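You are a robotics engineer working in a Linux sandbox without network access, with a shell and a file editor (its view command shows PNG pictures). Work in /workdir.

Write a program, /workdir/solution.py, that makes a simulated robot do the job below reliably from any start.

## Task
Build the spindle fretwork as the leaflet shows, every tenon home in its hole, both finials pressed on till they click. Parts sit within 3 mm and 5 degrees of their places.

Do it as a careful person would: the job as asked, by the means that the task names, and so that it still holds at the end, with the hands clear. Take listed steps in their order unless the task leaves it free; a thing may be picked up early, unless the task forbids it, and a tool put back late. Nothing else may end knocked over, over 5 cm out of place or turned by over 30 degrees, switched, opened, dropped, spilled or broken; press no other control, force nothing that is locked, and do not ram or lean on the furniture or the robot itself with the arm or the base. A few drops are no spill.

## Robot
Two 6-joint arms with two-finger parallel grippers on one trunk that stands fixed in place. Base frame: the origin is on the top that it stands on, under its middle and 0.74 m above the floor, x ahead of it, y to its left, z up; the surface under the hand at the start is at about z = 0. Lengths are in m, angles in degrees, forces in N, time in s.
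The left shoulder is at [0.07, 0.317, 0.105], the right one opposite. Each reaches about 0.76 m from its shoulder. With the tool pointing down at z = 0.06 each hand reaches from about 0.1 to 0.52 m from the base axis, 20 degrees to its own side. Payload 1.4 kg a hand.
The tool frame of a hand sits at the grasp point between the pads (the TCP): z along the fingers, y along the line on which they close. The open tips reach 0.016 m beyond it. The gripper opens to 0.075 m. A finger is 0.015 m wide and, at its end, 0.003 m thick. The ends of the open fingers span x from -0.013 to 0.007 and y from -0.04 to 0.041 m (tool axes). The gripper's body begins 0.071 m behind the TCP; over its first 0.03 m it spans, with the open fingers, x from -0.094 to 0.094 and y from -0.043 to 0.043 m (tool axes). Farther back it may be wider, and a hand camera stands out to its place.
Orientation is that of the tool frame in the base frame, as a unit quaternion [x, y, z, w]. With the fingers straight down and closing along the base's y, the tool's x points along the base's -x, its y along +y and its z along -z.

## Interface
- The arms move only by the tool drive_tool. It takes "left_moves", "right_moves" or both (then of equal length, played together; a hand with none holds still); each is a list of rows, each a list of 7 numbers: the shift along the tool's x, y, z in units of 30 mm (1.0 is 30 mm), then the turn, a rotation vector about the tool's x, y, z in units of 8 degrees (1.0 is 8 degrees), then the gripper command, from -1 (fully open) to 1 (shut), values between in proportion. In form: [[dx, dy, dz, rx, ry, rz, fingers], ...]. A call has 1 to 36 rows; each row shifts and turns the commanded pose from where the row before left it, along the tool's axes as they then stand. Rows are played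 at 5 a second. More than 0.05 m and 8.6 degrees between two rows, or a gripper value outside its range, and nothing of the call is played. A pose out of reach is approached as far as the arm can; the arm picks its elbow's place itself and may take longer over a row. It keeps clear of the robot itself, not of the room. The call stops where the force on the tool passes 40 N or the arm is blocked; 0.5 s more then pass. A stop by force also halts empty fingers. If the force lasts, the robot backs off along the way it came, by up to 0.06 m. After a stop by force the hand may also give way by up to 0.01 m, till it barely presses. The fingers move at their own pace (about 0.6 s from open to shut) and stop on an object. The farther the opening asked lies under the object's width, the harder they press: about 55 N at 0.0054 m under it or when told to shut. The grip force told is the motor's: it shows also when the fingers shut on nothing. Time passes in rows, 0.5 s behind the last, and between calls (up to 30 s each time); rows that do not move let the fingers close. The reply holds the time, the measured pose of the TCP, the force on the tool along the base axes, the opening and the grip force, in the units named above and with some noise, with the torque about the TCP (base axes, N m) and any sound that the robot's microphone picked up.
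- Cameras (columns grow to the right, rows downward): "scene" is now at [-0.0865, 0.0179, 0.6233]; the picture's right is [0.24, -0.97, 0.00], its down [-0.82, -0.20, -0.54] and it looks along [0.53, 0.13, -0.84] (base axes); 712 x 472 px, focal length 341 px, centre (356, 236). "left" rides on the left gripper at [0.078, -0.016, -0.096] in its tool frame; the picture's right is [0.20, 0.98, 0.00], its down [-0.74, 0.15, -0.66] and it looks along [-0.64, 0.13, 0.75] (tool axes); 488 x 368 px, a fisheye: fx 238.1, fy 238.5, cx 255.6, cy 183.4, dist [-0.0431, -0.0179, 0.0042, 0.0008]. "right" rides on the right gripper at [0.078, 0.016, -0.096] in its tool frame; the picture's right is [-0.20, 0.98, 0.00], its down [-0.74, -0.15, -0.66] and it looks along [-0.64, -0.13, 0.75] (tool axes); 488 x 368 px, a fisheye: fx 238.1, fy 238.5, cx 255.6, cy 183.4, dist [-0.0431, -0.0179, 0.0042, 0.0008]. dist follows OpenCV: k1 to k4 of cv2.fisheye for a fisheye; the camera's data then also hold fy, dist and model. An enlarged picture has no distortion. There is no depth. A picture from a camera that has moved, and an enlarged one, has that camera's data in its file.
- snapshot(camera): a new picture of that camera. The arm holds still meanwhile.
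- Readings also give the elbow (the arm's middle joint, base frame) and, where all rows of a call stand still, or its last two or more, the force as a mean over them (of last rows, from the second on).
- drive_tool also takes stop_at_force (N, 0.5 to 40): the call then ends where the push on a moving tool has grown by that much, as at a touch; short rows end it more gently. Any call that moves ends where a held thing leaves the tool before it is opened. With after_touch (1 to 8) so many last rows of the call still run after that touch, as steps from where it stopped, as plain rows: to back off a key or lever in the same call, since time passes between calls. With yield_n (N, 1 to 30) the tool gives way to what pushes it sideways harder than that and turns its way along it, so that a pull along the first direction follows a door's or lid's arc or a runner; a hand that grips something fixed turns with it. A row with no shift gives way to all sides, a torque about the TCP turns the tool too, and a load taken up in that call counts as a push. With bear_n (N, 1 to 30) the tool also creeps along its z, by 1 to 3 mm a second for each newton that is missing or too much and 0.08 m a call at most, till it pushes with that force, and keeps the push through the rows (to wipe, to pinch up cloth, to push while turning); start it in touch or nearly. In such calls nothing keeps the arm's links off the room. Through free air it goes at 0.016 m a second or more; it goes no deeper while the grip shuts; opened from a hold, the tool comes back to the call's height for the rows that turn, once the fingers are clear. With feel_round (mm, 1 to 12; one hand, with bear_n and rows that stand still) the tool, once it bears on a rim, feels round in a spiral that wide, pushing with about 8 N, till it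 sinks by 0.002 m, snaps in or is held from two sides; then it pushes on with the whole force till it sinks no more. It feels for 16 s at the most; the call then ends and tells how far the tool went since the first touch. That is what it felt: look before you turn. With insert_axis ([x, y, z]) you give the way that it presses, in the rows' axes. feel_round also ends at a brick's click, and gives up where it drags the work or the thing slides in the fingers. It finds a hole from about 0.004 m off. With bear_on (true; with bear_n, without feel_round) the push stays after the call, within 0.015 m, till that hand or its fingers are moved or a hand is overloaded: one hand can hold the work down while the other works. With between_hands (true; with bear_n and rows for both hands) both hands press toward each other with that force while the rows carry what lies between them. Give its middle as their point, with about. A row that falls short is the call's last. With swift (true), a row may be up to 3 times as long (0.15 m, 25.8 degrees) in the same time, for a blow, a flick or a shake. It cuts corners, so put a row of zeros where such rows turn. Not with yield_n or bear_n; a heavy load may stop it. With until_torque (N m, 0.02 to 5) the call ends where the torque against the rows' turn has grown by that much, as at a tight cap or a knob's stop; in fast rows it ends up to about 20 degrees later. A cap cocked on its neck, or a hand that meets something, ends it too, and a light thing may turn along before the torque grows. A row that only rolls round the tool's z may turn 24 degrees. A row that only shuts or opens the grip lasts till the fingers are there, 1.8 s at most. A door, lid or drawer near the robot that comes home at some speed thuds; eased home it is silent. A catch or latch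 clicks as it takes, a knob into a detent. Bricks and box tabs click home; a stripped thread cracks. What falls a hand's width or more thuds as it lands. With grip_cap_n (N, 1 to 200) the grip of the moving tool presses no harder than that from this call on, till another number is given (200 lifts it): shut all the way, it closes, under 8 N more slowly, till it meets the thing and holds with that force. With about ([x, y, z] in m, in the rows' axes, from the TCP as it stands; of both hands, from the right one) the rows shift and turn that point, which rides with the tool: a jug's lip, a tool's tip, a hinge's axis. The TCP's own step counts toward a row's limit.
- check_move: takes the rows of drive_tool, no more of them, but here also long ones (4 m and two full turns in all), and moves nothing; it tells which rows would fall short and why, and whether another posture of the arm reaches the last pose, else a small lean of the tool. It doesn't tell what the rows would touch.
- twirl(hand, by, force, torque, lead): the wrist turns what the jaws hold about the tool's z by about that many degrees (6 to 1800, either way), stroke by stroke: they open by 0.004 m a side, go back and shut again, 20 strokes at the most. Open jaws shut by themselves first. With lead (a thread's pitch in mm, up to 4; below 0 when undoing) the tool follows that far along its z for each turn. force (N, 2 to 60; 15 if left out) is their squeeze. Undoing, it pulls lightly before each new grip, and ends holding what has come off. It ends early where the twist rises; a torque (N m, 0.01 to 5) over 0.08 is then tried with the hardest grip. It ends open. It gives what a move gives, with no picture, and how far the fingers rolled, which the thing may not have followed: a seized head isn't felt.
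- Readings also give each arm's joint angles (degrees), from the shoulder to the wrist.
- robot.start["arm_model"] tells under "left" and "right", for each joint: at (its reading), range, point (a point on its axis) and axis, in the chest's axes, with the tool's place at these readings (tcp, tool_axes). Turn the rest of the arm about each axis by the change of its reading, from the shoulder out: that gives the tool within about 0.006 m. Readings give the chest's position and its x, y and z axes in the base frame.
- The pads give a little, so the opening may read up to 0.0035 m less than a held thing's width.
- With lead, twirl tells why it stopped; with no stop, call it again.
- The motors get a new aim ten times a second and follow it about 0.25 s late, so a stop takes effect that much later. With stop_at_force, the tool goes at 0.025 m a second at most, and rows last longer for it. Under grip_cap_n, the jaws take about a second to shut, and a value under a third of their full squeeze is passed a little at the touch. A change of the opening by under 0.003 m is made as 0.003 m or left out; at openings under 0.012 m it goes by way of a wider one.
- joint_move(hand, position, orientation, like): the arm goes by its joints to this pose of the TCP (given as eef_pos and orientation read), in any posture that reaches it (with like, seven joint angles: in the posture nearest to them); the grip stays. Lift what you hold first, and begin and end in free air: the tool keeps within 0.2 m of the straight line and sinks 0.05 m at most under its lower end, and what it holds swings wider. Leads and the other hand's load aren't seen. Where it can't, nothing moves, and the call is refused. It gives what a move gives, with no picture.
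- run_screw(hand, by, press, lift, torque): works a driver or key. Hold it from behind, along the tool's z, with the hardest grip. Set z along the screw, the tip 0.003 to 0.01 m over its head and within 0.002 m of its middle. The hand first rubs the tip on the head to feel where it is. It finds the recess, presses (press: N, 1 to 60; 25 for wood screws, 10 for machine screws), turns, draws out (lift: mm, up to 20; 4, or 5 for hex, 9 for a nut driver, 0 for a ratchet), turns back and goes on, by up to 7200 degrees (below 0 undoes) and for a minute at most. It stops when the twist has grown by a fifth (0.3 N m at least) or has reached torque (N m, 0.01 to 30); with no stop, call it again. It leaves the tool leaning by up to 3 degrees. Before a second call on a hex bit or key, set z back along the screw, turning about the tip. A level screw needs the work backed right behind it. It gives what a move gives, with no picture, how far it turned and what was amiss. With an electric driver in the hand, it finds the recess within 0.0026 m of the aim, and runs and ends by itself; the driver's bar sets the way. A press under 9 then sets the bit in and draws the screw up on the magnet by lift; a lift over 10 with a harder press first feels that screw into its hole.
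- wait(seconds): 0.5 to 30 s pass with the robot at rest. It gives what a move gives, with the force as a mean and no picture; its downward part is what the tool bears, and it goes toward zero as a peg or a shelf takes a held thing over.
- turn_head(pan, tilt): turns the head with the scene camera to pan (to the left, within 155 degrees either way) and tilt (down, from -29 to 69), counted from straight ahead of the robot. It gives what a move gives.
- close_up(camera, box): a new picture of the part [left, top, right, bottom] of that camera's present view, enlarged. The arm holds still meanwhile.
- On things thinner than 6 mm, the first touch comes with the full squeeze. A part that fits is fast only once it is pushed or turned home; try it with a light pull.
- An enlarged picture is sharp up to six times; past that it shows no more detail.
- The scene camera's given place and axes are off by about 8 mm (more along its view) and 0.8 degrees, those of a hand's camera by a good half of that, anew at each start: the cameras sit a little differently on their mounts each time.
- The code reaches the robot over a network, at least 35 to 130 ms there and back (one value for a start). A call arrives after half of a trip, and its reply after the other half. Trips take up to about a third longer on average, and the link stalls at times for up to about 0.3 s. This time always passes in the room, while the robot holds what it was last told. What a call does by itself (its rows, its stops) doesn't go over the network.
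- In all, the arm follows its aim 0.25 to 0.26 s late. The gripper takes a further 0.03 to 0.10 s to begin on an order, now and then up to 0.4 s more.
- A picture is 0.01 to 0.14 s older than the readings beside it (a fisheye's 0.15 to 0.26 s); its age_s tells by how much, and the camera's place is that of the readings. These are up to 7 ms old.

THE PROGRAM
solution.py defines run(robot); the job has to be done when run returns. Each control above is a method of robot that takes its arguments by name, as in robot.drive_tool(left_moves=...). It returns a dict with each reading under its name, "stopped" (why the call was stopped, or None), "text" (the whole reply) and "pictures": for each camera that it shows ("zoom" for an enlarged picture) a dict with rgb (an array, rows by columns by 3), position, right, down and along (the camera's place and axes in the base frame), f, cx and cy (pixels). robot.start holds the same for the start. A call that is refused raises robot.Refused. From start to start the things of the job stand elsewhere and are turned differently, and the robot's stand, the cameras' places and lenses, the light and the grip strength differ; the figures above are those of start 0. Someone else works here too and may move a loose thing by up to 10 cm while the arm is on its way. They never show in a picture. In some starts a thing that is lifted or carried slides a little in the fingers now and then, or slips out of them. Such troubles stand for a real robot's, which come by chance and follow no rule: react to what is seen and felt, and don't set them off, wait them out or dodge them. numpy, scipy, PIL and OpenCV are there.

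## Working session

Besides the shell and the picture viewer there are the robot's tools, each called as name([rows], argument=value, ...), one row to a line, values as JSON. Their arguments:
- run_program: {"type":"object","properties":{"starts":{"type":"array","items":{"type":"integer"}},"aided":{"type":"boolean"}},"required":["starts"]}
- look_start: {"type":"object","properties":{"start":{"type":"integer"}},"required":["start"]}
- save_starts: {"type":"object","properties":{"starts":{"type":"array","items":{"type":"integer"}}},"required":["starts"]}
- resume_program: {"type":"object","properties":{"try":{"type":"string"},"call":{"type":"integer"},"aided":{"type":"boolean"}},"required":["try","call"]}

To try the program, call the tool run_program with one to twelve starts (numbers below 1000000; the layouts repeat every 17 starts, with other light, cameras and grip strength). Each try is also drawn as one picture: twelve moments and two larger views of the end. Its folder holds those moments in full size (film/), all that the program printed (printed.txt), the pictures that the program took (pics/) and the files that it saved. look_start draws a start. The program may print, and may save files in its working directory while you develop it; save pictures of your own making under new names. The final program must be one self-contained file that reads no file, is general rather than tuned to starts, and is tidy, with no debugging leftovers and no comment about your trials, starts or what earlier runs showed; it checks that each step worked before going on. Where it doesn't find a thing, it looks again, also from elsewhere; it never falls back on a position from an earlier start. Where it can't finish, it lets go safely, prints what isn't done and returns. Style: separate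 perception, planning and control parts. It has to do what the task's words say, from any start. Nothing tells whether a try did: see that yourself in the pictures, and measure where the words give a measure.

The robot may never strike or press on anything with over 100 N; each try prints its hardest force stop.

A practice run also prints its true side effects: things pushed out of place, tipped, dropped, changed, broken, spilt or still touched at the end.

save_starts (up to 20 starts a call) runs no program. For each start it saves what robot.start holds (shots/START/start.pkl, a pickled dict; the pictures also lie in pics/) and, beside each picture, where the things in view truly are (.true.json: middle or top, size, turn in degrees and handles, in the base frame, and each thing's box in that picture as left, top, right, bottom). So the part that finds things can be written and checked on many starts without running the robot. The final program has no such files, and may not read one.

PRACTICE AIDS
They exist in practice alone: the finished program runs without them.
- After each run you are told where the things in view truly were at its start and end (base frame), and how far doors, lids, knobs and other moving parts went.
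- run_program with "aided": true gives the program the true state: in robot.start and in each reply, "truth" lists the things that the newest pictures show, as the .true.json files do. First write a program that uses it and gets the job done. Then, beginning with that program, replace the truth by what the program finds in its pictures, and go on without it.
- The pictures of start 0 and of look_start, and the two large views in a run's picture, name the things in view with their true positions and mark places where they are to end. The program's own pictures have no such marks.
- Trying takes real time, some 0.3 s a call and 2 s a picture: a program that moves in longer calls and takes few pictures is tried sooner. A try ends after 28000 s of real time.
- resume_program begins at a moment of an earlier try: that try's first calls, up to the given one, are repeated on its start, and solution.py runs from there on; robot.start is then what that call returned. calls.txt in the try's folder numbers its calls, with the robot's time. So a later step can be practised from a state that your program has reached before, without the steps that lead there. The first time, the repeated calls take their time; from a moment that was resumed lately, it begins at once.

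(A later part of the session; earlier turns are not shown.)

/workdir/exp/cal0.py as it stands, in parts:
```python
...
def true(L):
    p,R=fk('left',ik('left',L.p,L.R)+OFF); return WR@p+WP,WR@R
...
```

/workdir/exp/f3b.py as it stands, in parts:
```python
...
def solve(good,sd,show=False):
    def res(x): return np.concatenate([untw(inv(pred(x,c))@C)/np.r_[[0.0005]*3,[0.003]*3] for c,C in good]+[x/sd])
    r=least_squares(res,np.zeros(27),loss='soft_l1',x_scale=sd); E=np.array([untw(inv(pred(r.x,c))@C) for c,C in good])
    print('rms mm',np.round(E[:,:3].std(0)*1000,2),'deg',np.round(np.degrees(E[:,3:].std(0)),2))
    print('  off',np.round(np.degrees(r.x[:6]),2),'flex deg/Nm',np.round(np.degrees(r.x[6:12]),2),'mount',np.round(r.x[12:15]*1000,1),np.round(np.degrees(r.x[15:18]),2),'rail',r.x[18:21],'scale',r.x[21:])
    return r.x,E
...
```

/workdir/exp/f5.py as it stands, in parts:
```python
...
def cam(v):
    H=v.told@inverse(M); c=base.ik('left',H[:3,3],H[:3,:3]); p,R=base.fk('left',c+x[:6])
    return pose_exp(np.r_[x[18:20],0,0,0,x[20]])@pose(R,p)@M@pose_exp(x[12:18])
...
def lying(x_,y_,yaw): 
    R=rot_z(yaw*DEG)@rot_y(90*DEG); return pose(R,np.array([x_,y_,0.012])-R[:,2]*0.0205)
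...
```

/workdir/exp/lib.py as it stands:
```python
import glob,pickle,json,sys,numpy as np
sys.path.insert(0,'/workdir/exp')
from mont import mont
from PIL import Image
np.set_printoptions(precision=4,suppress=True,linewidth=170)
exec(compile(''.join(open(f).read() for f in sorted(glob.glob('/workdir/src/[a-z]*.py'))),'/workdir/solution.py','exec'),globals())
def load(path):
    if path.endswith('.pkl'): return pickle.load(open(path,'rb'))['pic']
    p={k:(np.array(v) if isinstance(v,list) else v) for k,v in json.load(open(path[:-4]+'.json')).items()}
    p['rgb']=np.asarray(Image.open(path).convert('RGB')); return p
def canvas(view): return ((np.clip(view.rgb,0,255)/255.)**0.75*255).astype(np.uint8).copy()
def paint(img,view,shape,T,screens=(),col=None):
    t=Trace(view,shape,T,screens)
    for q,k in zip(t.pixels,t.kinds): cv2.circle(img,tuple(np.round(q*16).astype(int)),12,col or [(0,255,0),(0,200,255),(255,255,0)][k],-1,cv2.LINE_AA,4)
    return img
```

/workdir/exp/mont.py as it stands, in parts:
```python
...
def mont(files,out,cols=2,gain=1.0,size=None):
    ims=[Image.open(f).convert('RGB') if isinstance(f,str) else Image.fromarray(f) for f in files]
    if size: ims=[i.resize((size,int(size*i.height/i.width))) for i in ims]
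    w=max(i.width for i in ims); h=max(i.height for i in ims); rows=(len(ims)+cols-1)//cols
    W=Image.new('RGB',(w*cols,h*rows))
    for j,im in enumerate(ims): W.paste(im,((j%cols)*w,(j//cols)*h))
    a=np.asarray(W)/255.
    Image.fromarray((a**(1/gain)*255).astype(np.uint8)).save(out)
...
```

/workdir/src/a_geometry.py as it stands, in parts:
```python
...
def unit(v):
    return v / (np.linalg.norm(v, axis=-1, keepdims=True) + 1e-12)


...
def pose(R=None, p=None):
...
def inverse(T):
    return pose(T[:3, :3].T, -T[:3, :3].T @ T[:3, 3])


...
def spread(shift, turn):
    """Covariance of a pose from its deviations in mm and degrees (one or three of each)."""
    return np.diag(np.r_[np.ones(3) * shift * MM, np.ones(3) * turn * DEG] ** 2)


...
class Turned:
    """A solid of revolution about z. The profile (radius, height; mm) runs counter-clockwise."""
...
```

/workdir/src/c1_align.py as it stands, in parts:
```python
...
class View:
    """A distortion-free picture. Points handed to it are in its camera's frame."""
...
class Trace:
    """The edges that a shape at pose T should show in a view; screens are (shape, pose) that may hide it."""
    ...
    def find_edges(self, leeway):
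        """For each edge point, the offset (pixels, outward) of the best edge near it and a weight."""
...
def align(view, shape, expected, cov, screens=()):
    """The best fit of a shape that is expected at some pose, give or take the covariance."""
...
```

```bash
cd /workdir; ls runs/007_start0 runs/006_start0 runs/004_start0 shots/0 shots/0/pics start0/pics; cat exp/e5.py; cat exp/e4.py; cat exp/f3b.py; cat exp/mont.py
```

```text
runs/004_start0:
L0.pkl
L0.png
balls.pkl
balls.png
calls.txt
film
film.png
fins.pkl
fins.png
grip1.pkl
grip1.png
grip2.pkl
grip2.png
grip3.pkl
grip3.png
grip4.pkl
grip4.png
grip5.pkl
grip5.png
grip6.pkl
grip6.png
grip7.pkl
grip7.png
high.pkl
high.png
low.pkl
low.png
low_b.pkl
low_b.png
low_t.pkl
low_t.png
pics
post.pkl
post.png
post_b.pkl
post_b.png
post_t.pkl
post_t.png
printed.txt
solution.py
spin.pkl
spin.png
spin2.pkl
spin2.png
spin_t.pkl
spin_t.png

runs/006_start0:
calls.txt
film
film.png
low_b.pkl
low_b.png
low_c.pkl
low_c.png
low_r0.pkl
low_r0.png
low_r1.pkl
low_r1.png
low_s0.pkl
low_s0.png
low_s1.pkl
low_s1.png
low_s2.pkl
low_s2.png
low_s3.pkl
low_s3.png
pics
post_b.pkl
post_b.png
post_c.pkl
post_c.png
post_r0.pkl
post_r0.png
post_r1.pkl
post_r1.png
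post_s0.pkl
post_s0.png
post_s1.pkl
post_s1.png
post_s2.pkl
post_s2.png
post_s3.pkl
post_s3.png
printed.txt
solution.py
spin_b.pkl
spin_b.png
spin_c.pkl
spin_c.png
spin_r0.pkl
spin_r0.png
spin_r1.pkl
spin_r1.png
spin_s0.pkl
spin_s0.png
spin_s1.pkl
spin_s1.png
spin_s2.pkl
spin_s2.png
spin_s3.pkl
spin_s3.png

runs/007_start0:
calls.txt
film
film.png
fing_c.pkl
fing_c.png
fing_m.pkl
fing_m.png
fing_o.pkl
fing_o.png
pics
printed.txt
s_ball1.pkl
s_ball1.png
s_ball2.pkl
s_ball2.png
s_fin1.pkl
s_fin1.png
s_fin2.pkl
s_fin2.png
solution.py
v00_0.pkl
v00_0.png
v00_1.pkl
v00_1.png
v00_2.pkl
v00_2.png
v00_3.pkl
v00_3.png
v00_w.pkl
v00_w.png
v01_0.pkl
v01_0.png
v01_1.pkl
v01_1.png
v01_2.pkl
v01_2.png
v01_3.pkl
v01_3.png
v01_w.pkl
v01_w.png
v02_0.pkl
v02_0.png
v02_1.pkl
v02_1.png
v02_2.pkl
v02_2.png
v02_3.pkl
v02_3.png
v02_w.pkl
v02_w.png
v03_0.pkl
v03_0.png
v03_w.pkl
v03_w.png
v04_0.pkl
v04_0.png
v04_w.pkl
v04_w.png
v05_0.pkl
v05_0.png
v05_w.pkl
v05_w.png
v06_0.pkl
v06_0.png
v06_1.pkl
v06_1.png
v06_2.pkl
v06_2.png
v06_3.pkl
v06_3.png
v06_w.pkl
v06_w.png
v07_0.pkl
v07_0.png
v07_1.pkl
v07_1.png
v07_2.pkl
v07_2.png
v07_3.pkl
v07_3.png
v07_w.pkl
v07_w.png
v08_0.pkl
v08_0.png
v08_1.pkl
v08_1.png
v08_w.pkl
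v08_w.png
v09_0.pkl
v09_0.png
v09_1.pkl
v09_1.png
v09_w.pkl
v09_w.png
v10_0.pkl
v10_0.png
v10_1.pkl
v10_1.png
v10_w.pkl
v10_w.png

shots/0:
pics
start.pkl

shots/0/pics:
000_left.json
000_left.png
000_left.true.json
000_right.json
000_right.png
000_right.true.json
000_scene.json
000_scene.png
000_scene.true.json

start0/pics:
000_left.json
000_left.png
000_right.json
000_right.png
000_scene.json
000_scene.png
def run(robot):
    L=Arm(robot,'left'); Rr=Arm(robot,'right')
    def zz(P,half,name):
        pic=campose(robot,L,'left'); u=project(pic,np.array(P,float))[0]+OFFPX; h=half*pic['f']/np.linalg.norm(np.array(P)-pic['position'])
        box=np.clip([u[0]-h,u[1]-h,u[0]+h,u[1]+h],0,[488,368,488,368])
        if box[2]-box[0]>10 and box[3]-box[1]>10: keep(name,robot.close_up(camera='left',box=[float(b) for b in box]))
    OFFPX=np.array([0,0])
    def wide(name): keep(name,robot.close_up(camera='left',box=[115,0,395,230]))
    for n,P,h in [('s_fin1',[0.397,0.111,0.012],0.035),('s_fin2',[0.207,0.026,0.012],0.035),('s_ball1',[0.162,0.085,0.013],0.03),('s_ball2',[0.324,-0.166,0.013],0.03)]:
        zoom(robot,L,'scene',np.array(P)+[0.012,0,0],h,n)
    L.jmove([0.2,0.55,0.30],orient(60,45)); L.jmove([0.3,0.3,0.29],orient(0,40))
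    k=0
    def view(p,o,targets,via=None):
        nonlocal k
        if via is not None: jgo(L,via,orient(*o))
        jgo(L,p,orient(*o),hold=2); wide('v%02d_w'%k)
        for j,(P,h) in enumerate(targets): zz(P,h,'v%02d_%d'%(k,j))
        k+=1
    def rod(x,y,top=0.169): return [([x,y,0.06],0.05),([x,y,top-0.04],0.05)]
    view([0.30,0.37,0.17],(60,45),rod(0.305,0.436,0.186)+rod(0.371,0.435,0.186),[0.30,0.30,0.2])
    view([0.25,0.38,0.15],(75,45),rod(0.24,0.437)+rod(0.305,0.436,0.186))
    view([0.40,0.38,0.15],(45,45),rod(0.437,0.434)+rod(0.371,0.435,0.186),[0.33,0.3,0.16])
    view([0.39,0.14,0.06],(-30,25),[([0.397,0.111,0.012],0.035)],[0.36,0.2,0.16])
    view([0.40,0.11,0.07],(-100,20),[([0.397,0.111,0.012],0.035)])
    view([0.40,0.11,0.09],(50,10),[([0.397,0.111,0.012],0.035)],[0.40,0.18,0.13])
    view([0.30,0.02,0.15],(-65,45),rod(0.318,-0.051)+rod(0.252,-0.055),[0.33,0.15,0.16])
    view([0.21,0.01,0.15],(-85,45),rod(0.186,-0.058)+rod(0.252,-0.055))
    view([0.20,0.04,0.07],(-70,20),[([0.207,0.026,0.012],0.035),([0.162,0.085,0.013],0.03)],[0.2,0.08,0.15])
    view([0.16,0.06,0.055],(-90,30),[([0.207,0.026,0.012],0.035),([0.162,0.085,0.013],0.025)])
    view([0.17,0.06,0.07],(-150,10),[([0.207,0.026,0.012],0.035),([0.162,0.085,0.013],0.025)],[0.17,0.1,0.1])
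    keep('fing_o',robot.close_up(camera='left',box=[150,100,370,260]))
    grip(L,0.03,5); keep('fing_m',robot.close_up(camera='left',box=[190,110,320,240])); print(L.gap)
    grip(L,0,5); keep('fing_c',robot.close_up(camera='left',box=[190,110,320,240])); print(L.gap)
def run(robot):
    L=Arm(robot,'left'); Rr=Arm(robot,'right')
    L.jmove([0.2,0.55,0.30],orient(60,45))
    L.jmove([0.3,0.3,0.29],orient(0,40))
    Rr.jmove([0.3,-0.3,0.3],orient(0,45))
    Rr.jmove([0.33,0.03,0.30],orient(75,45))
    a=np.radians(-89); u=np.array([np.cos(a),np.sin(a),0]); c=np.array([0.311,0.213,0])
    for name,xy,az,hole,az2,w in [('post',[0.305,0.436],45,-3,10,0.028),('spin',[0.437,0.434],40,-1,-5,0.014),('low',[0.240,0.437],45,-2,0,0.01)]:
        P=np.r_[xy,0.142]; R=orient(az,30); back=-np.r_[np.cos(np.radians(az)),np.sin(np.radians(az)),0]
        jgo(L,P+0.06*back+[0,0,0.1],R); grip(L,w+0.02,2)
        go(L,P+0.05*back+[0,0,0.03],R); go(L,P,R,step=0.01,hold=2)
        zoom(robot,L,'left',P-[0,0,0.04],0.09,name+'_a')
        r=grip(L,0,6); print(name,'gap',L.gap,r['left_grip_force'],L.err(),brief(r))
        for dz in (0.005,0.01,0.02,0.035):
            r=go(L,P+[0,0,dz],R,step=0.005,hold=2); print('lift',dz,L.err(),brief(r))
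        r=robot.close_up(camera='left',box=[140,0,370,230]); keep(name+'_b',r); print(r.get('truth'))
        go(L,P+[0,0,0.11],R)
        R2=orient(az2,30); H=c+u*hole*0.05
        jgo(L,[0.33,0.25,0.262],orient(-10,32),hold=2)
        p,_=true(L)
        zoom(robot,Rr,'right',p-[0,0,0.05],0.11,name+'_r0'); zoom(robot,Rr,'right',p-[0,0,0.11],0.035,name+'_r1')
        zoom(robot,L,'scene',p-[0,0,0.06],0.08,name+'_s0'); zoom(robot,L,'scene',p-[0,0,0.12],0.025,name+'_s1')
        zoom(robot,L,'left',p-[0,0,0.11],0.04,name+'_l1')
        jgo(L,H+[-0.04,0,0.24],R2); go(L,H+[-0.04,0,0.19],R2); go(L,H+[0,0,0.17],R2,step=0.01,hold=2)
        r=robot.close_up(camera='left',box=[140,0,370,230]); keep(name+'_c',r); print(H,tr(r,'post','spindle','dowel','bottom'))
        zoom(robot,L,'scene',H+[0,0,0.03],0.035,name+'_s2')
        for z in (0.16,0.155,0.15,0.145,0.142,0.139,0.136):
            r=go(L,H+[0,0,z],R2,step=0.003,hold=2); print('down',z,L.err(),r['left_mean force'],brief(r))
        zoom(robot,L,'scene',H+[0,0,0.03],0.035,name+'_s3')
        r=grip(L,w+0.02,4); print(brief(r))
        go(L,H+[-0.04,0,0.2],R2); go(L,H+[-0.04,0,0.25],R2)
        r=robot.snapshot(camera='left'); print(tr(r,'post','spindle','dowel','bottom'))
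from vis import *
from scipy.optimize import least_squares
from mont import mont
out=pickle.load(open('cal0.pkl','rb'))
Tb=tf(rz(np.radians(-89)),[0.311,0.213,0])
M=inv(out[0][2])@out[0][3]
def grav(c):
    # unit gravity moments about each joint of a mass near the hand / forearm
    p,R,pts=chain('left',c); n=rz(c[0])@[0,1,0]; g=np.array([0,0,-1.0])
    hand=p+R@[-0.044,0,-0.11]; fore=(pts[1]+pts[2])/2; up=(pts[0]+pts[1])/2
    a5=rz(c[0])@ry(c[1]+c[2]+c[3])@[1,0,0]
    m=lambda o,a,L:sum(w*np.cross(q-o,g)@a for w,q in L)*9.81
    return np.array([0,m(pts[0],n,[(1.0,hand),(.4,pts[2]),(1.,fore),(1.2,up)]),m(pts[1],n,[(1.0,hand),(.4,pts[2]),(1.,fore)]),m(pts[2],n,[(1.0,hand)]),m(pts[3],a5,[(0.7,hand)]),m(pts[3],R[:,2],[(0.1,p+R@[0.08,0,-0.1])])])
def pred(x,c):
    q=c+x[:6]+x[6:12]*grav(c)+x[21:27]*(c-np.radians([-20,-20,110,70,0,0]))
    p,R=fk('left',q)
    return tw(np.r_[x[18:20],0,0,0,x[20]])@tf(R,p)@M@tw(x[12:18])
def solve(good,sd,show=False):
    def res(x): return np.concatenate([untw(inv(pred(x,c))@C)/np.r_[[0.0005]*3,[0.003]*3] for c,C in good]+[x/sd])
    r=least_squares(res,np.zeros(27),loss='soft_l1',x_scale=sd); E=np.array([untw(inv(pred(r.x,c))@C) for c,C in good])
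    print('rms mm',np.round(E[:,:3].std(0)*1000,2),'deg',np.round(np.degrees(E[:,3:].std(0)),2))
    print('  off',np.round(np.degrees(r.x[:6]),2),'flex deg/Nm',np.round(np.degrees(r.x[6:12]),2),'mount',np.round(r.x[12:15]*1000,1),np.round(np.degrees(r.x[15:18]),2),'rail',r.x[18:21],'scale',r.x[21:])
    return r.x,E
good=[(o[1],o[4]) for o in out if o[5]>0.85]
sd=np.r_[[0.04]*6,[1e-6]*6,[0.005]*3,[0.01]*3,0.001,0.001,0.01,[1e-6]*6]
x,E=solve(good,sd)
good=[];ims=[]
for o in out:
    v=View(pickle.load(open(o[0],'rb'))['pic']); C,q,rms,cov=fit(v,[(BOT,Tb)],pred(x,o[1]),(4,3,3,2,2,1.5,1.5))
    if q>0.8: good.append((o[1],C))
    else: print(o[0],q)
    ims.append(draw(v,[(BOT,Tb)],C))
x,E=solve(good,sd)
sd[6:12]=0.01; x,E=solve(good,sd)
for (c,C),e in zip(good,E): print(np.round(np.degrees(c)),np.round(e[:3]*1000,1),np.round(np.degrees(e[3:]),2))
sd[21:]=0.02; x,E=solve(good,sd)
mont(ims[:12],'../pics/m.png',4,size=366)
sd=np.r_[[0.04]*6,[1e-6]*6,[0.005]*3,[0.01]*3,0.001,0.001,0.01,[1e-6]*6]
x,E=solve(good,sd); print(repr(x[:6]),repr(x[12:18])); pickle.dump((x,M),open('x0.pkl','wb'))
import sys
from PIL import Image
import numpy as np
def mont(files,out,cols=2,gain=1.0,size=None):
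    ims=[Image.open(f).convert('RGB') if isinstance(f,str) else Image.fromarray(f) for f in files]
    if size: ims=[i.resize((size,int(size*i.height/i.width))) for i in ims]
    w=max(i.width for i in ims); h=max(i.height for i in ims); rows=(len(ims)+cols-1)//cols
    W=Image.new('RGB',(w*cols,h*rows))
    for j,im in enumerate(ims): W.paste(im,((j%cols)*w,(j//cols)*h))
    a=np.asarray(W)/255.
    Image.fromarray((a**(1/gain)*255).astype(np.uint8)).save(out)
if __name__=='__main__':
    d=sys.argv[1]; mont([f'{d}/{n}.png' for n in sys.argv[4:]],'/workdir/pics/m.png',int(sys.argv[2]),float(sys.argv[3]))
```

View /workdir/start0/pics/000_scene.png

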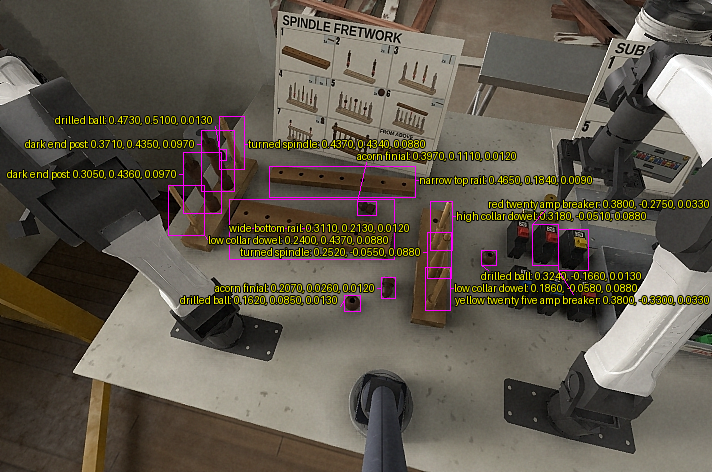

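```bash
cd /workdir; python3 exp/mont.py runs/007_start0 4 1.5 s_fin1 s_fin2 s_ball1 s_ball2 v03_0 v04_0 v05_0 v08_0 v09_0 v10_0 v09_1 v10_1 && python3 -c "
from PIL import Image
im=Image.open('pics/m.png'); print(im.size); im.resize((im.width*6//10,im.height*6//10)).save('pics/m.png')"
```

```text
(2848, 1464)
```

View /workdir/pics/m.png

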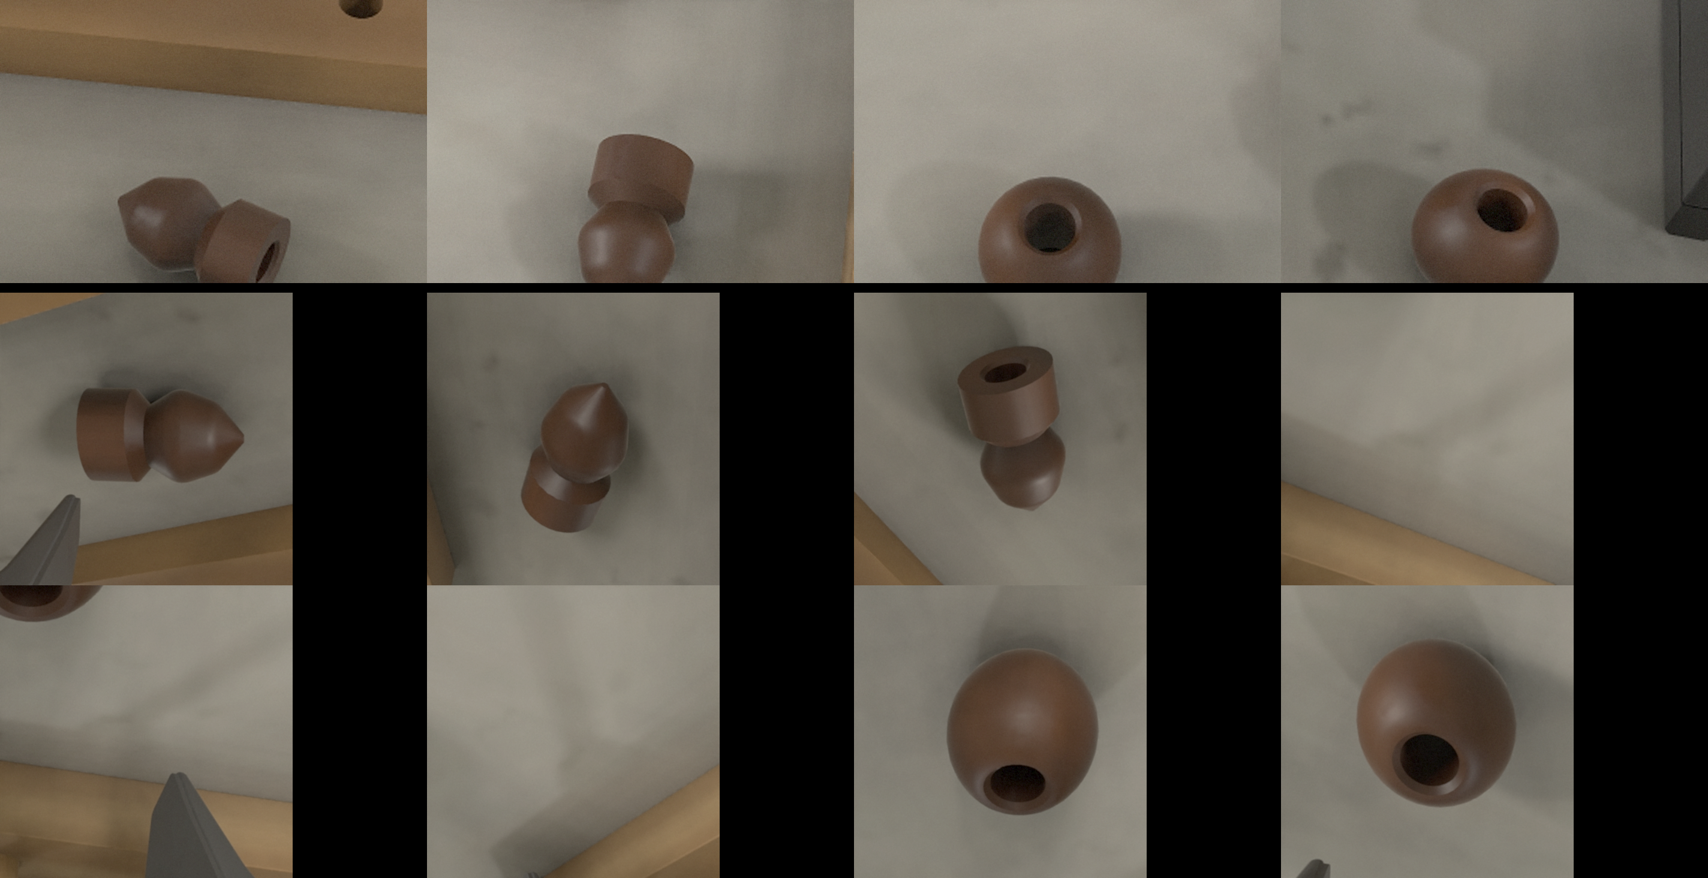

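```bash
cd /workdir/exp; cat > f6.py <<'EOF'
from lib import *
import f5
def refit(kind,prof,obs,fixed=(),iters=6,sig=0.7):
    # obs: list of (view,T,screens)
    prof=np.array(prof,float); p0=prof.copy(); ring=np.allclose(prof[0],prof[-1])
    for it in range(iters):
        S=Turned(prof); n=len(prof); H=np.eye(2*n)/sig**2; g=-(prof-p0).ravel()/sig**2; qs=[]
        for k,(v,T,scr) in enumerate(obs):
            ft=align(v,S,T,spread(1.0,1.0),scr); obs[k]=(v,ft.T,scr); qs.append(ft.quality)
            t=Trace(v,S,ft.T,scr,3.0)
            if len(t)<20: continue
            off,m=t.find_edges(max(2.0,0.35*MM*t.scale))
            rh=np.c_[np.hypot(*t.points[:,:2].T),t.points[:,2]]
            u=np.clip(((rh[:,None]-S.profile[:-1])*S.steps).sum(2)/(S.steps**2).sum(1),0,1)
            d=np.linalg.norm(rh[:,None]-S.profile[:-1]-u[...,None]*S.steps,axis=2); i=d.argmin(1); u=u[np.arange(len(i)),i]
            sr=(t.slopes[:,:2]*unit(t.points[:,:2])).sum(1)*MM; sh=t.slopes[:,2]*MM
            A=np.zeros((len(t),n,2)); r=np.arange(len(t))
            A[r,i]+=(1-u)[:,None]*np.c_[sr,sh]; A[r,i+1]+=u[:,None]*np.c_[sr,sh]; A=A.reshape(len(t),-1)
            B=np.c_[t.slopes,t.kinds==OUTLINE]; w=m/(1+(off/(0.25*MM*t.scale+0.7))**2)/(0.5**2+(0.08*MM*t.scale)**2)
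            P=np.diag(np.r_[[1/0.004**2]*3,[1/0.1**2]*3,1/0.3**2]); BB=np.linalg.inv((B.T*w)@B+P); AB=(A.T*w)@B
            H+=(A.T*w)@A-AB@BB@AB.T; g+=(A.T*w)@off-AB@BB@((B.T*w)@off)
        for j in range(n):
            if p0[j,0]==0: H[2*j,2*j]+=1e9
        for j,c in fixed: H[2*j+c,2*j+c]+=1e9
        prof=prof+np.linalg.solve(H,g).reshape(-1,2)
        if ring: prof[-1]=prof[0]
        print(it,np.round(qs,2))
    sd=np.sqrt(np.diag(np.linalg.inv(H))).reshape(-1,2)
    print(kind,' '.join('(%.2f, %.2f)%s'%(a,b,'?' if s.max()>0.4 else '') for (a,b),s in zip(prof,sd)))
    return prof,obs
def getobs(kind,S,names,T0s,cov):
    obs=[]
    for f in names:
        v=View(load(f))
        B=inverse(f5.cam(v)) if v.size[0]==488 else inverse(v.told)
        best=max((align(v,S,B@T0,cov if v.size[0]==488 else cov+spread(9,0)) for T0 in T0s),key=lambda f:f.quality)
        print(f,round(best.quality,2),best.edges)
        if best.quality>0.3: obs.append((v,best.T,()))
    return obs
if __name__=='__main__':
    R='../runs/007_start0/'
    prof=[(0,14),(5,14),(5,1),(6,0),(12,0),(12,12),(8,15),(8.01,16),(12,23),(10,31),(1,41),(0,41)]
    prof=[(0,14),(5,14),(5,1),(6,0),(12,0),(12,12),(7.5,16),(12,24),(9.5,32),(1,41),(0,41)]
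    obs=getobs('finial',Turned(prof),[R+n+'.pkl' for n in 'v03_0 v04_0 v05_0 s_fin1'.split()],[f5.lying(.397,.111,74)],spread(2.5,3))
    obs+=getobs('finial',Turned(prof),[R+'s_fin2.pkl'],[f5.lying(.207,.026,a) for a in (170,180,190)],spread(2.5,5))
    p,obs=refit('finial',prof,obs,fixed=[(3,1),(4,1),(10,1),(9,1)],sig=1.5)
    ims=[paint(canvas(v),v,Turned(p),T) for v,T,_ in obs]
    prof=[(5.4,-12),(6.4,-13),(9.5,-10.3),(12.2,-6.9),(13.6,-3.4),(14,0),(13.6,3.4),(12.2,6.9),(9.5,10.3),(6.4,13),(5.4,12),(5.4,-12)]
    obs=getobs('ball',Turned(prof),[R+n+'.pkl' for n in 'v09_1 v10_1 v08_1 s_ball1'.split()],[pose(None,[.162,.085,.013])],spread(2.5,2))
    obs+=getobs('ball',Turned(prof),[R+'s_ball2.pkl'],[pose(None,[.324,-.166,.013])],spread(2.5,2))
    p,obs=refit('ball',prof,obs,fixed=[(5,0),(5,1)])
    ims+=[paint(canvas(v),v,Turned(p),T) for v,T,_ in obs]
    mont([i[:,-600:] for i in ims],'../pics/m.png',4,size=440)
EOF
python3 f6.py; python3 - <<'EOF'
import json
for t in json.load(open('/workdir/shots/0/pics/000_scene.true.json')): print(t)
EOF
```

```text
../runs/007_start0/v03_0.pkl 0.74 176
../runs/007_start0/v04_0.pkl 0.69 194
../runs/007_start0/v05_0.pkl 0.78 283
../runs/007_start0/s_fin1.pkl 0.76 243
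../runs/007_start0/s_fin2.pkl 0.84 178
0 [0.74 0.68 0.77 0.75 0.84]
1 [0.87 0.77 0.92 0.85 0.91]
2 [0.9  0.8  0.95 0.88 0.93]
3 [0.88 0.83 0.94 0.9  0.94]
4 [0.89 0.84 0.93 0.91 0.95]
5 [0.9  0.86 0.93 0.91 0.95]
finial (0.00, 14.00)? (5.00, 14.00)? (5.22, 1.00) (6.17, 0.00) (11.92, -0.00) (11.90, 12.37) (8.06, 16.07) (11.93, 24.40) (9.04, 33.73) (1.20, 41.00) (0.00, 41.00)
../runs/007_start0/v09_1.pkl 0.49 280
../runs/007_start0/v10_1.pkl 0.78 322
../runs/007_start0/v08_1.pkl 0.77 233
../runs/007_start0/s_ball1.pkl 0.76 261
../runs/007_start0/s_ball2.pkl 0.61 225
0 [0.8  0.79 0.77 0.76 0.61]
1 [0.84 0.84 0.85 0.91 0.63]
2 [0.86 0.93 0.94 0.93 0.62]
3 [0.88 0.94 0.94 0.93 0.62]
4 [0.94 0.94 0.94 0.93 0.6 ]
5 [0.95 0.95 0.94 0.94 0.61]
ball (5.44, -12.07)? (6.40, -13.00)? (9.65, -10.00)? (12.10, -6.65) (13.56, -3.22) (14.00, 0.00) (13.53, 3.78) (12.25, 6.94) (10.22, 9.90) (6.13, 12.35) (4.99, 11.13) (5.44, -12.07)?
time_s
things
```

```bash
cd /workdir; python3 - <<'EOF'
import json
for t in json.load(open('/workdir/shots/0/pics/000_scene.true.json'))['things']: print(t)
EOF
```

```text
{'name': 'wide bottom rail', 'centre': [0.311, 0.213, 0.012], 'size': [0.35, 0.07, 0.024], 'yaw': -89.0, 'tilt': 0, 'foot_top_z': [0.0, 0.024], 'box': [229, 199, 394, 259]}
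{'name': 'dark end post', 'centre': [0.305, 0.436, 0.097], 'size': [0.028, 0.028, 0.179], 'yaw': -91.0, 'tilt': 0, 'foot_top_z': [0.007, 0.186], 'box': [183, 152, 221, 213]}
{'name': 'low collar dowel', 'centre': [0.186, -0.058, 0.088], 'size': [0.019, 0.019, 0.162], 'yaw': -87.0, 'tilt': 0, 'foot_top_z': [0.007, 0.169], 'box': [425, 267, 450, 310]}
{'name': 'turned spindle', 'centre': [0.437, 0.434, 0.088], 'size': [0.023, 0.023, 0.162], 'yaw': -91.0, 'tilt': 0, 'foot_top_z': [0.007, 0.169], 'box': [219, 116, 244, 169]}
{'name': 'high collar dowel', 'centre': [0.318, -0.051, 0.088], 'size': [0.019, 0.019, 0.162], 'yaw': -87.0, 'tilt': 0, 'foot_top_z': [0.007, 0.169], 'box': [430, 201, 452, 250]}
{'name': 'turned spindle', 'centre': [0.252, -0.055, 0.088], 'size': [0.023, 0.023, 0.162], 'yaw': -87.0, 'tilt': 0, 'foot_top_z': [0.007, 0.169], 'box': [427, 232, 451, 278]}
{'name': 'low collar dowel', 'centre': [0.24, 0.437, 0.088], 'size': [0.019, 0.019, 0.162], 'yaw': -91.0, 'tilt': 0, 'foot_top_z': [0.007, 0.169], 'box': [168, 185, 204, 235]}
{'name': 'dark end post', 'centre': [0.371, 0.435, 0.097], 'size': [0.028, 0.028, 0.179], 'yaw': -91.0, 'tilt': 0, 'foot_top_z': [0.007, 0.186], 'box': [201, 130, 234, 191]}
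{'name': 'drilled ball', 'centre': [0.473, 0.51, 0.013], 'size': [0.028, 0.028, 0.026], 'yaw': 109.0, 'tilt': 0, 'foot_top_z': [0.0, 0.026], 'box': [219, 149, 226, 160]}
{'name': 'drilled ball', 'centre': [0.324, -0.166, 0.013], 'size': [0.028, 0.028, 0.026], 'yaw': 67.0, 'tilt': 0, 'foot_top_z': [0.0, 0.026], 'box': [481, 250, 496, 265]}
{'name': 'drilled ball', 'centre': [0.162, 0.085, 0.013], 'size': [0.028, 0.028, 0.026], 'yaw': 66.0, 'tilt': 0, 'foot_top_z': [0.0, 0.026], 'box': [344, 295, 360, 311]}
{'name': 'narrow top rail', 'centre': [0.465, 0.184, 0.009], 'size': [0.35, 0.04, 0.018], 'yaw': -84.0, 'tilt': 0, 'foot_top_z': [0.0, 0.018], 'box': [269, 166, 415, 197]}
{'name': 'acorn finial', 'centre': [0.207, 0.026, 0.012], 'size': [0.024, 0.024, 0.041], 'yaw': 179.0, 'tilt': 90, 'foot_top_z': [0.0, 0.024], 'box': [381, 277, 395, 298]}
{'name': 'acorn finial', 'centre': [0.397, 0.111, 0.012], 'size': [0.024, 0.024, 0.041], 'yaw': 74.0, 'tilt': 90, 'foot_top_z': [0.0, 0.024], 'box': [357, 201, 376, 215]}
{'name': 'red twenty amp breaker', 'centre': [0.38, -0.275, 0.033], 'size': [0.024, 0.074, 0.066], 'yaw': -90.0, 'tilt': 0, 'foot_top_z': [0.0, 0.066], 'box': [532, 224, 558, 265]}
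{'name': 'yellow twenty five amp breaker', 'centre': [0.38, -0.33, 0.033], 'size': [0.024, 0.074, 0.066], 'yaw': -90.0, 'tilt': 0, 'foot_top_z': [0.0, 0.066], 'box': [558, 229, 588, 270]}
```

View /workdir/pics/m.png

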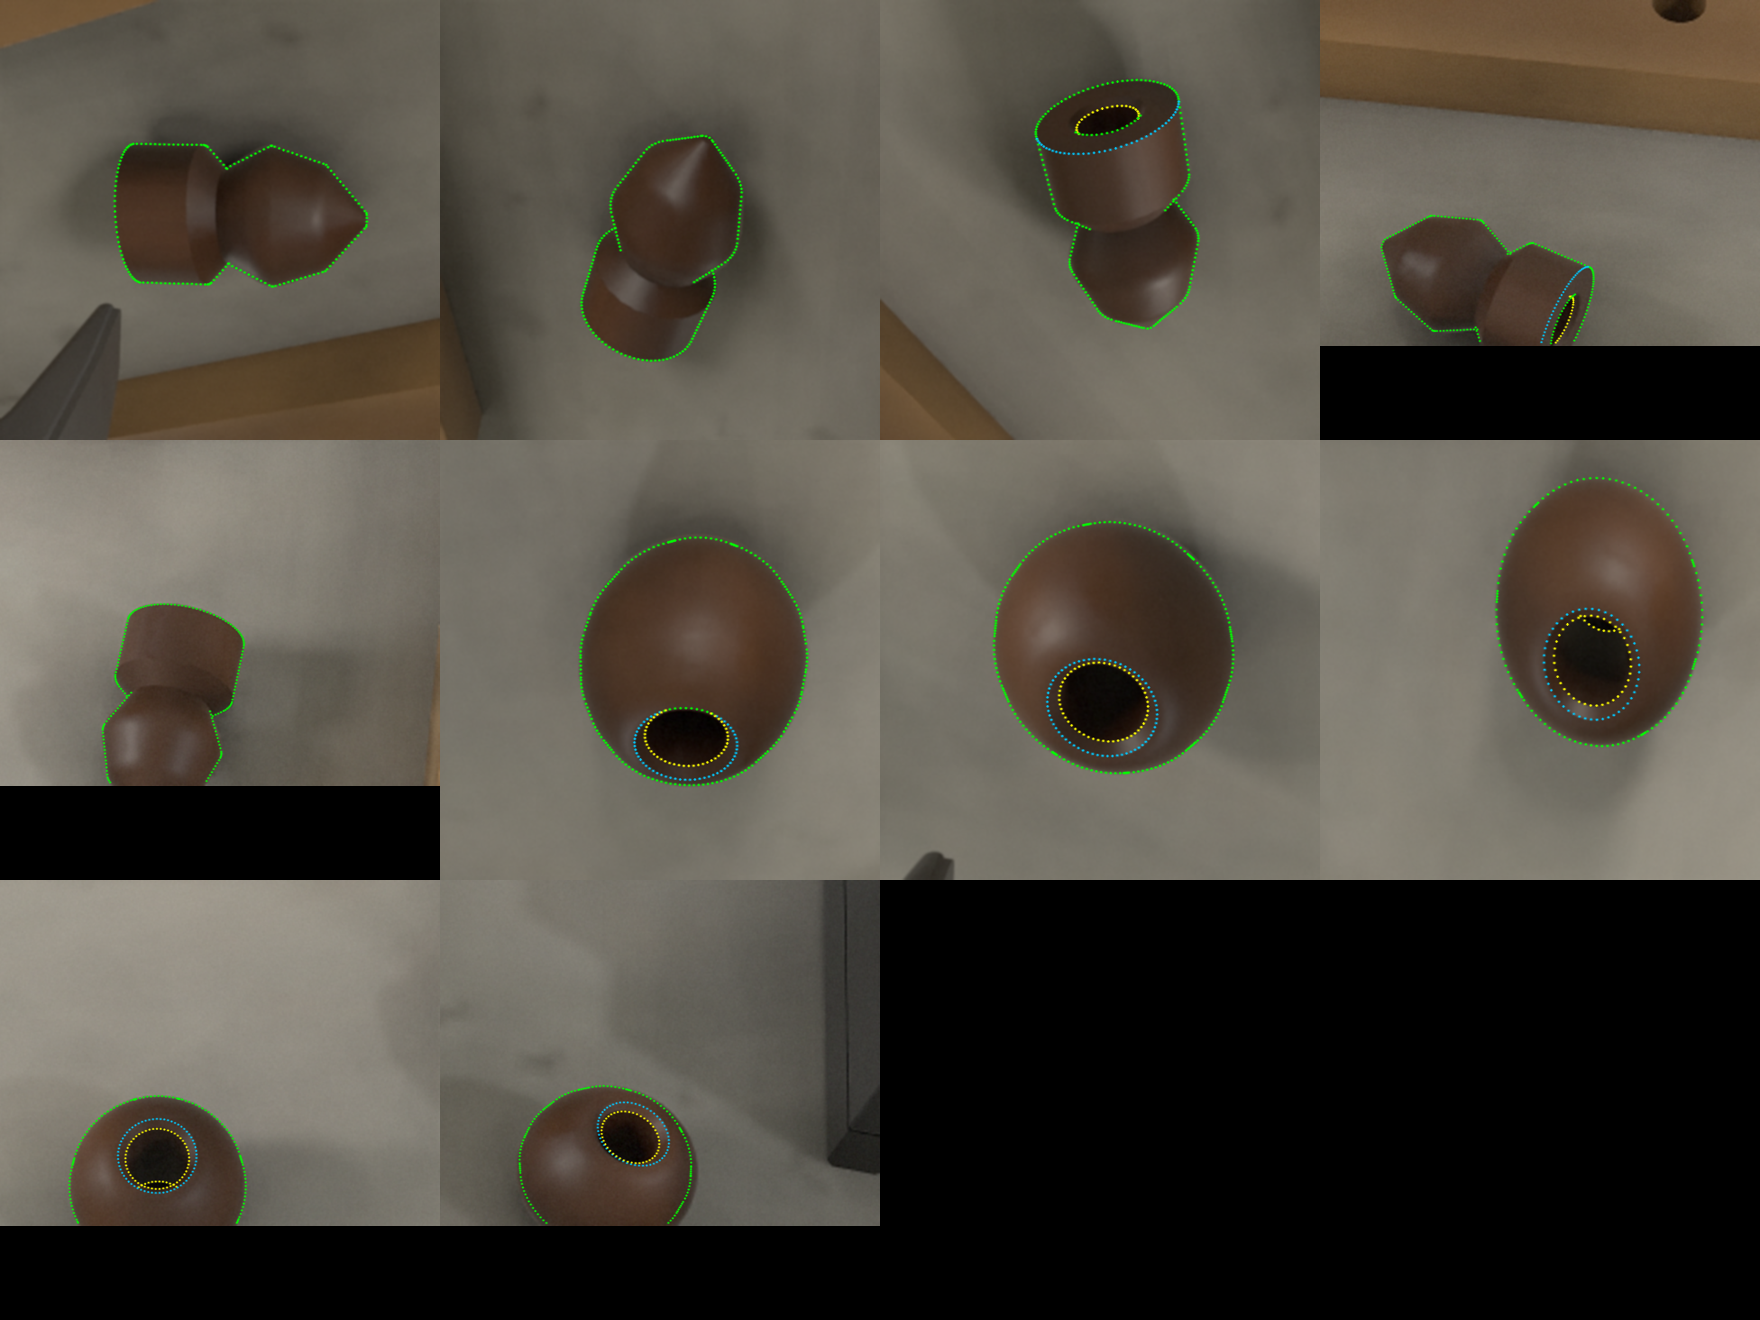

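```bash
cd /workdir/exp; cat > f7.py <<'EOF'
from f6 import *
fits=pickle.load(open('fits5.pkl','rb'))
views={}
allobs={}
for kind in ['post','spindle','low dowel','high dowel']:
    obs=[]
    for f,i,T,q in fits:
        if f5.TH[i][0]!=kind or q<0.6: continue
        v=views.setdefault(f,View(load(f))); B=inverse(f5.cam(v))
        scr=[(SHAPES[a],next((T2 for f2,i2,T2,q2 in fits if f2==f and i2==j and q2>0.6),B@b)) for j,(a,b) in enumerate(f5.TH) if j!=i]
        if Trace(v,SHAPES[kind],T,scr).scale>1500: obs.append((v,T,scr))
    prof=SHAPES[kind].profile/MM; n=len(prof)
    fx=[(0,1),(1,1),(3,1),(4,1),(n-1,1),(n-2,1),(int(prof[:,0].argmax()),0)]
    p,obs=refit(kind,prof,obs,fixed=fx,iters=5,sig=1.0)
    allobs[kind]=(p,obs)
ims=[]
for k,(p,obs) in allobs.items():
    obs=sorted(obs,key=lambda o:-Trace(o[0],Turned(p),o[1]).scale)
    ims+=[paint(canvas(v),v,Turned(p),T,s) for v,T,s in (obs*4)[:4]]
mont(ims,'../pics/m.png',4,size=440)
EOF
python3 f7.py | grep -v '^[0-3] '
```

```text
4 [0.97 0.98 0.91 0.97 0.93 0.97 0.94 0.93 0.9  0.68 0.96 0.68 0.97 0.97 0.97 0.87 0.95 0.93]
post (0.00, -19.00) (2.70, -19.00)? (5.00, -14.00)? (5.00, -0.00)? (14.00, -0.00) (14.02, 26.15) (9.02, 33.47) (12.33, 50.01) (12.33, 79.82) (8.82, 97.29) (13.78, 104.35) (13.80, 130.38) (4.80, 130.00)? (4.68, 155.06) (2.39, 160.00) (0.00, 160.00)
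4 [0.85 0.91 0.85 0.97 0.84 1.   0.95 0.89 0.85 0.9  0.98 0.93 0.96 0.75]
spindle (0.00, -19.00) (2.70, -19.00)? (5.00, -14.00)? (5.00, 0.00)? (8.50, 0.00) (8.82, 12.43) (5.94, 18.32) (11.50, 40.16) (6.10, 87.66) (9.03, 96.63) (7.06, 103.72) (7.02, 128.85) (4.99, 129.22)? (5.00, 137.95) (2.58, 143.00) (-0.00, 143.00)
4 [0.96 0.88 0.96 0.91 1.   0.9  1.   0.84 0.98 0.84]
low dowel (0.00, -19.00) (2.70, -19.00)? (5.00, -14.00)? (5.00, 0.00)? (8.96, -0.00) (9.05, 8.17) (6.53, 13.68) (6.58, 23.96) (9.50, 28.23) (9.62, 30.33) (5.06, 30.00)? (5.17, 137.83) (2.59, 143.00) (-0.00, 143.00)
4 [0.89 0.98 0.89 0.92]
high dowel (0.00, -19.00) (2.70, -19.00)? (5.00, -14.00)? (5.00, -0.00)? (8.70, 0.00) (8.82, 8.30) (6.32, 13.61) (6.56, 65.80) (9.50, 69.89) (9.54, 71.99) (4.93, 72.00)? (5.04, 138.02) (2.60, 143.00) (-0.00, 143.00)
```

```bash
cd /workdir; python3 - <<'EOF'
import sys; sys.path.insert(0,'exp')
from mont import mont
n='post_b post_c post_r1 post_s1 spin_b spin_c spin_r1 spin_s1 low_b low_c low_r1 low_s1'.split()
mont(['runs/006_start0/%s.png'%k for k in n],'pics/m2.png',4,1.5,size=440)
EOF
```

```text
(no output)
```

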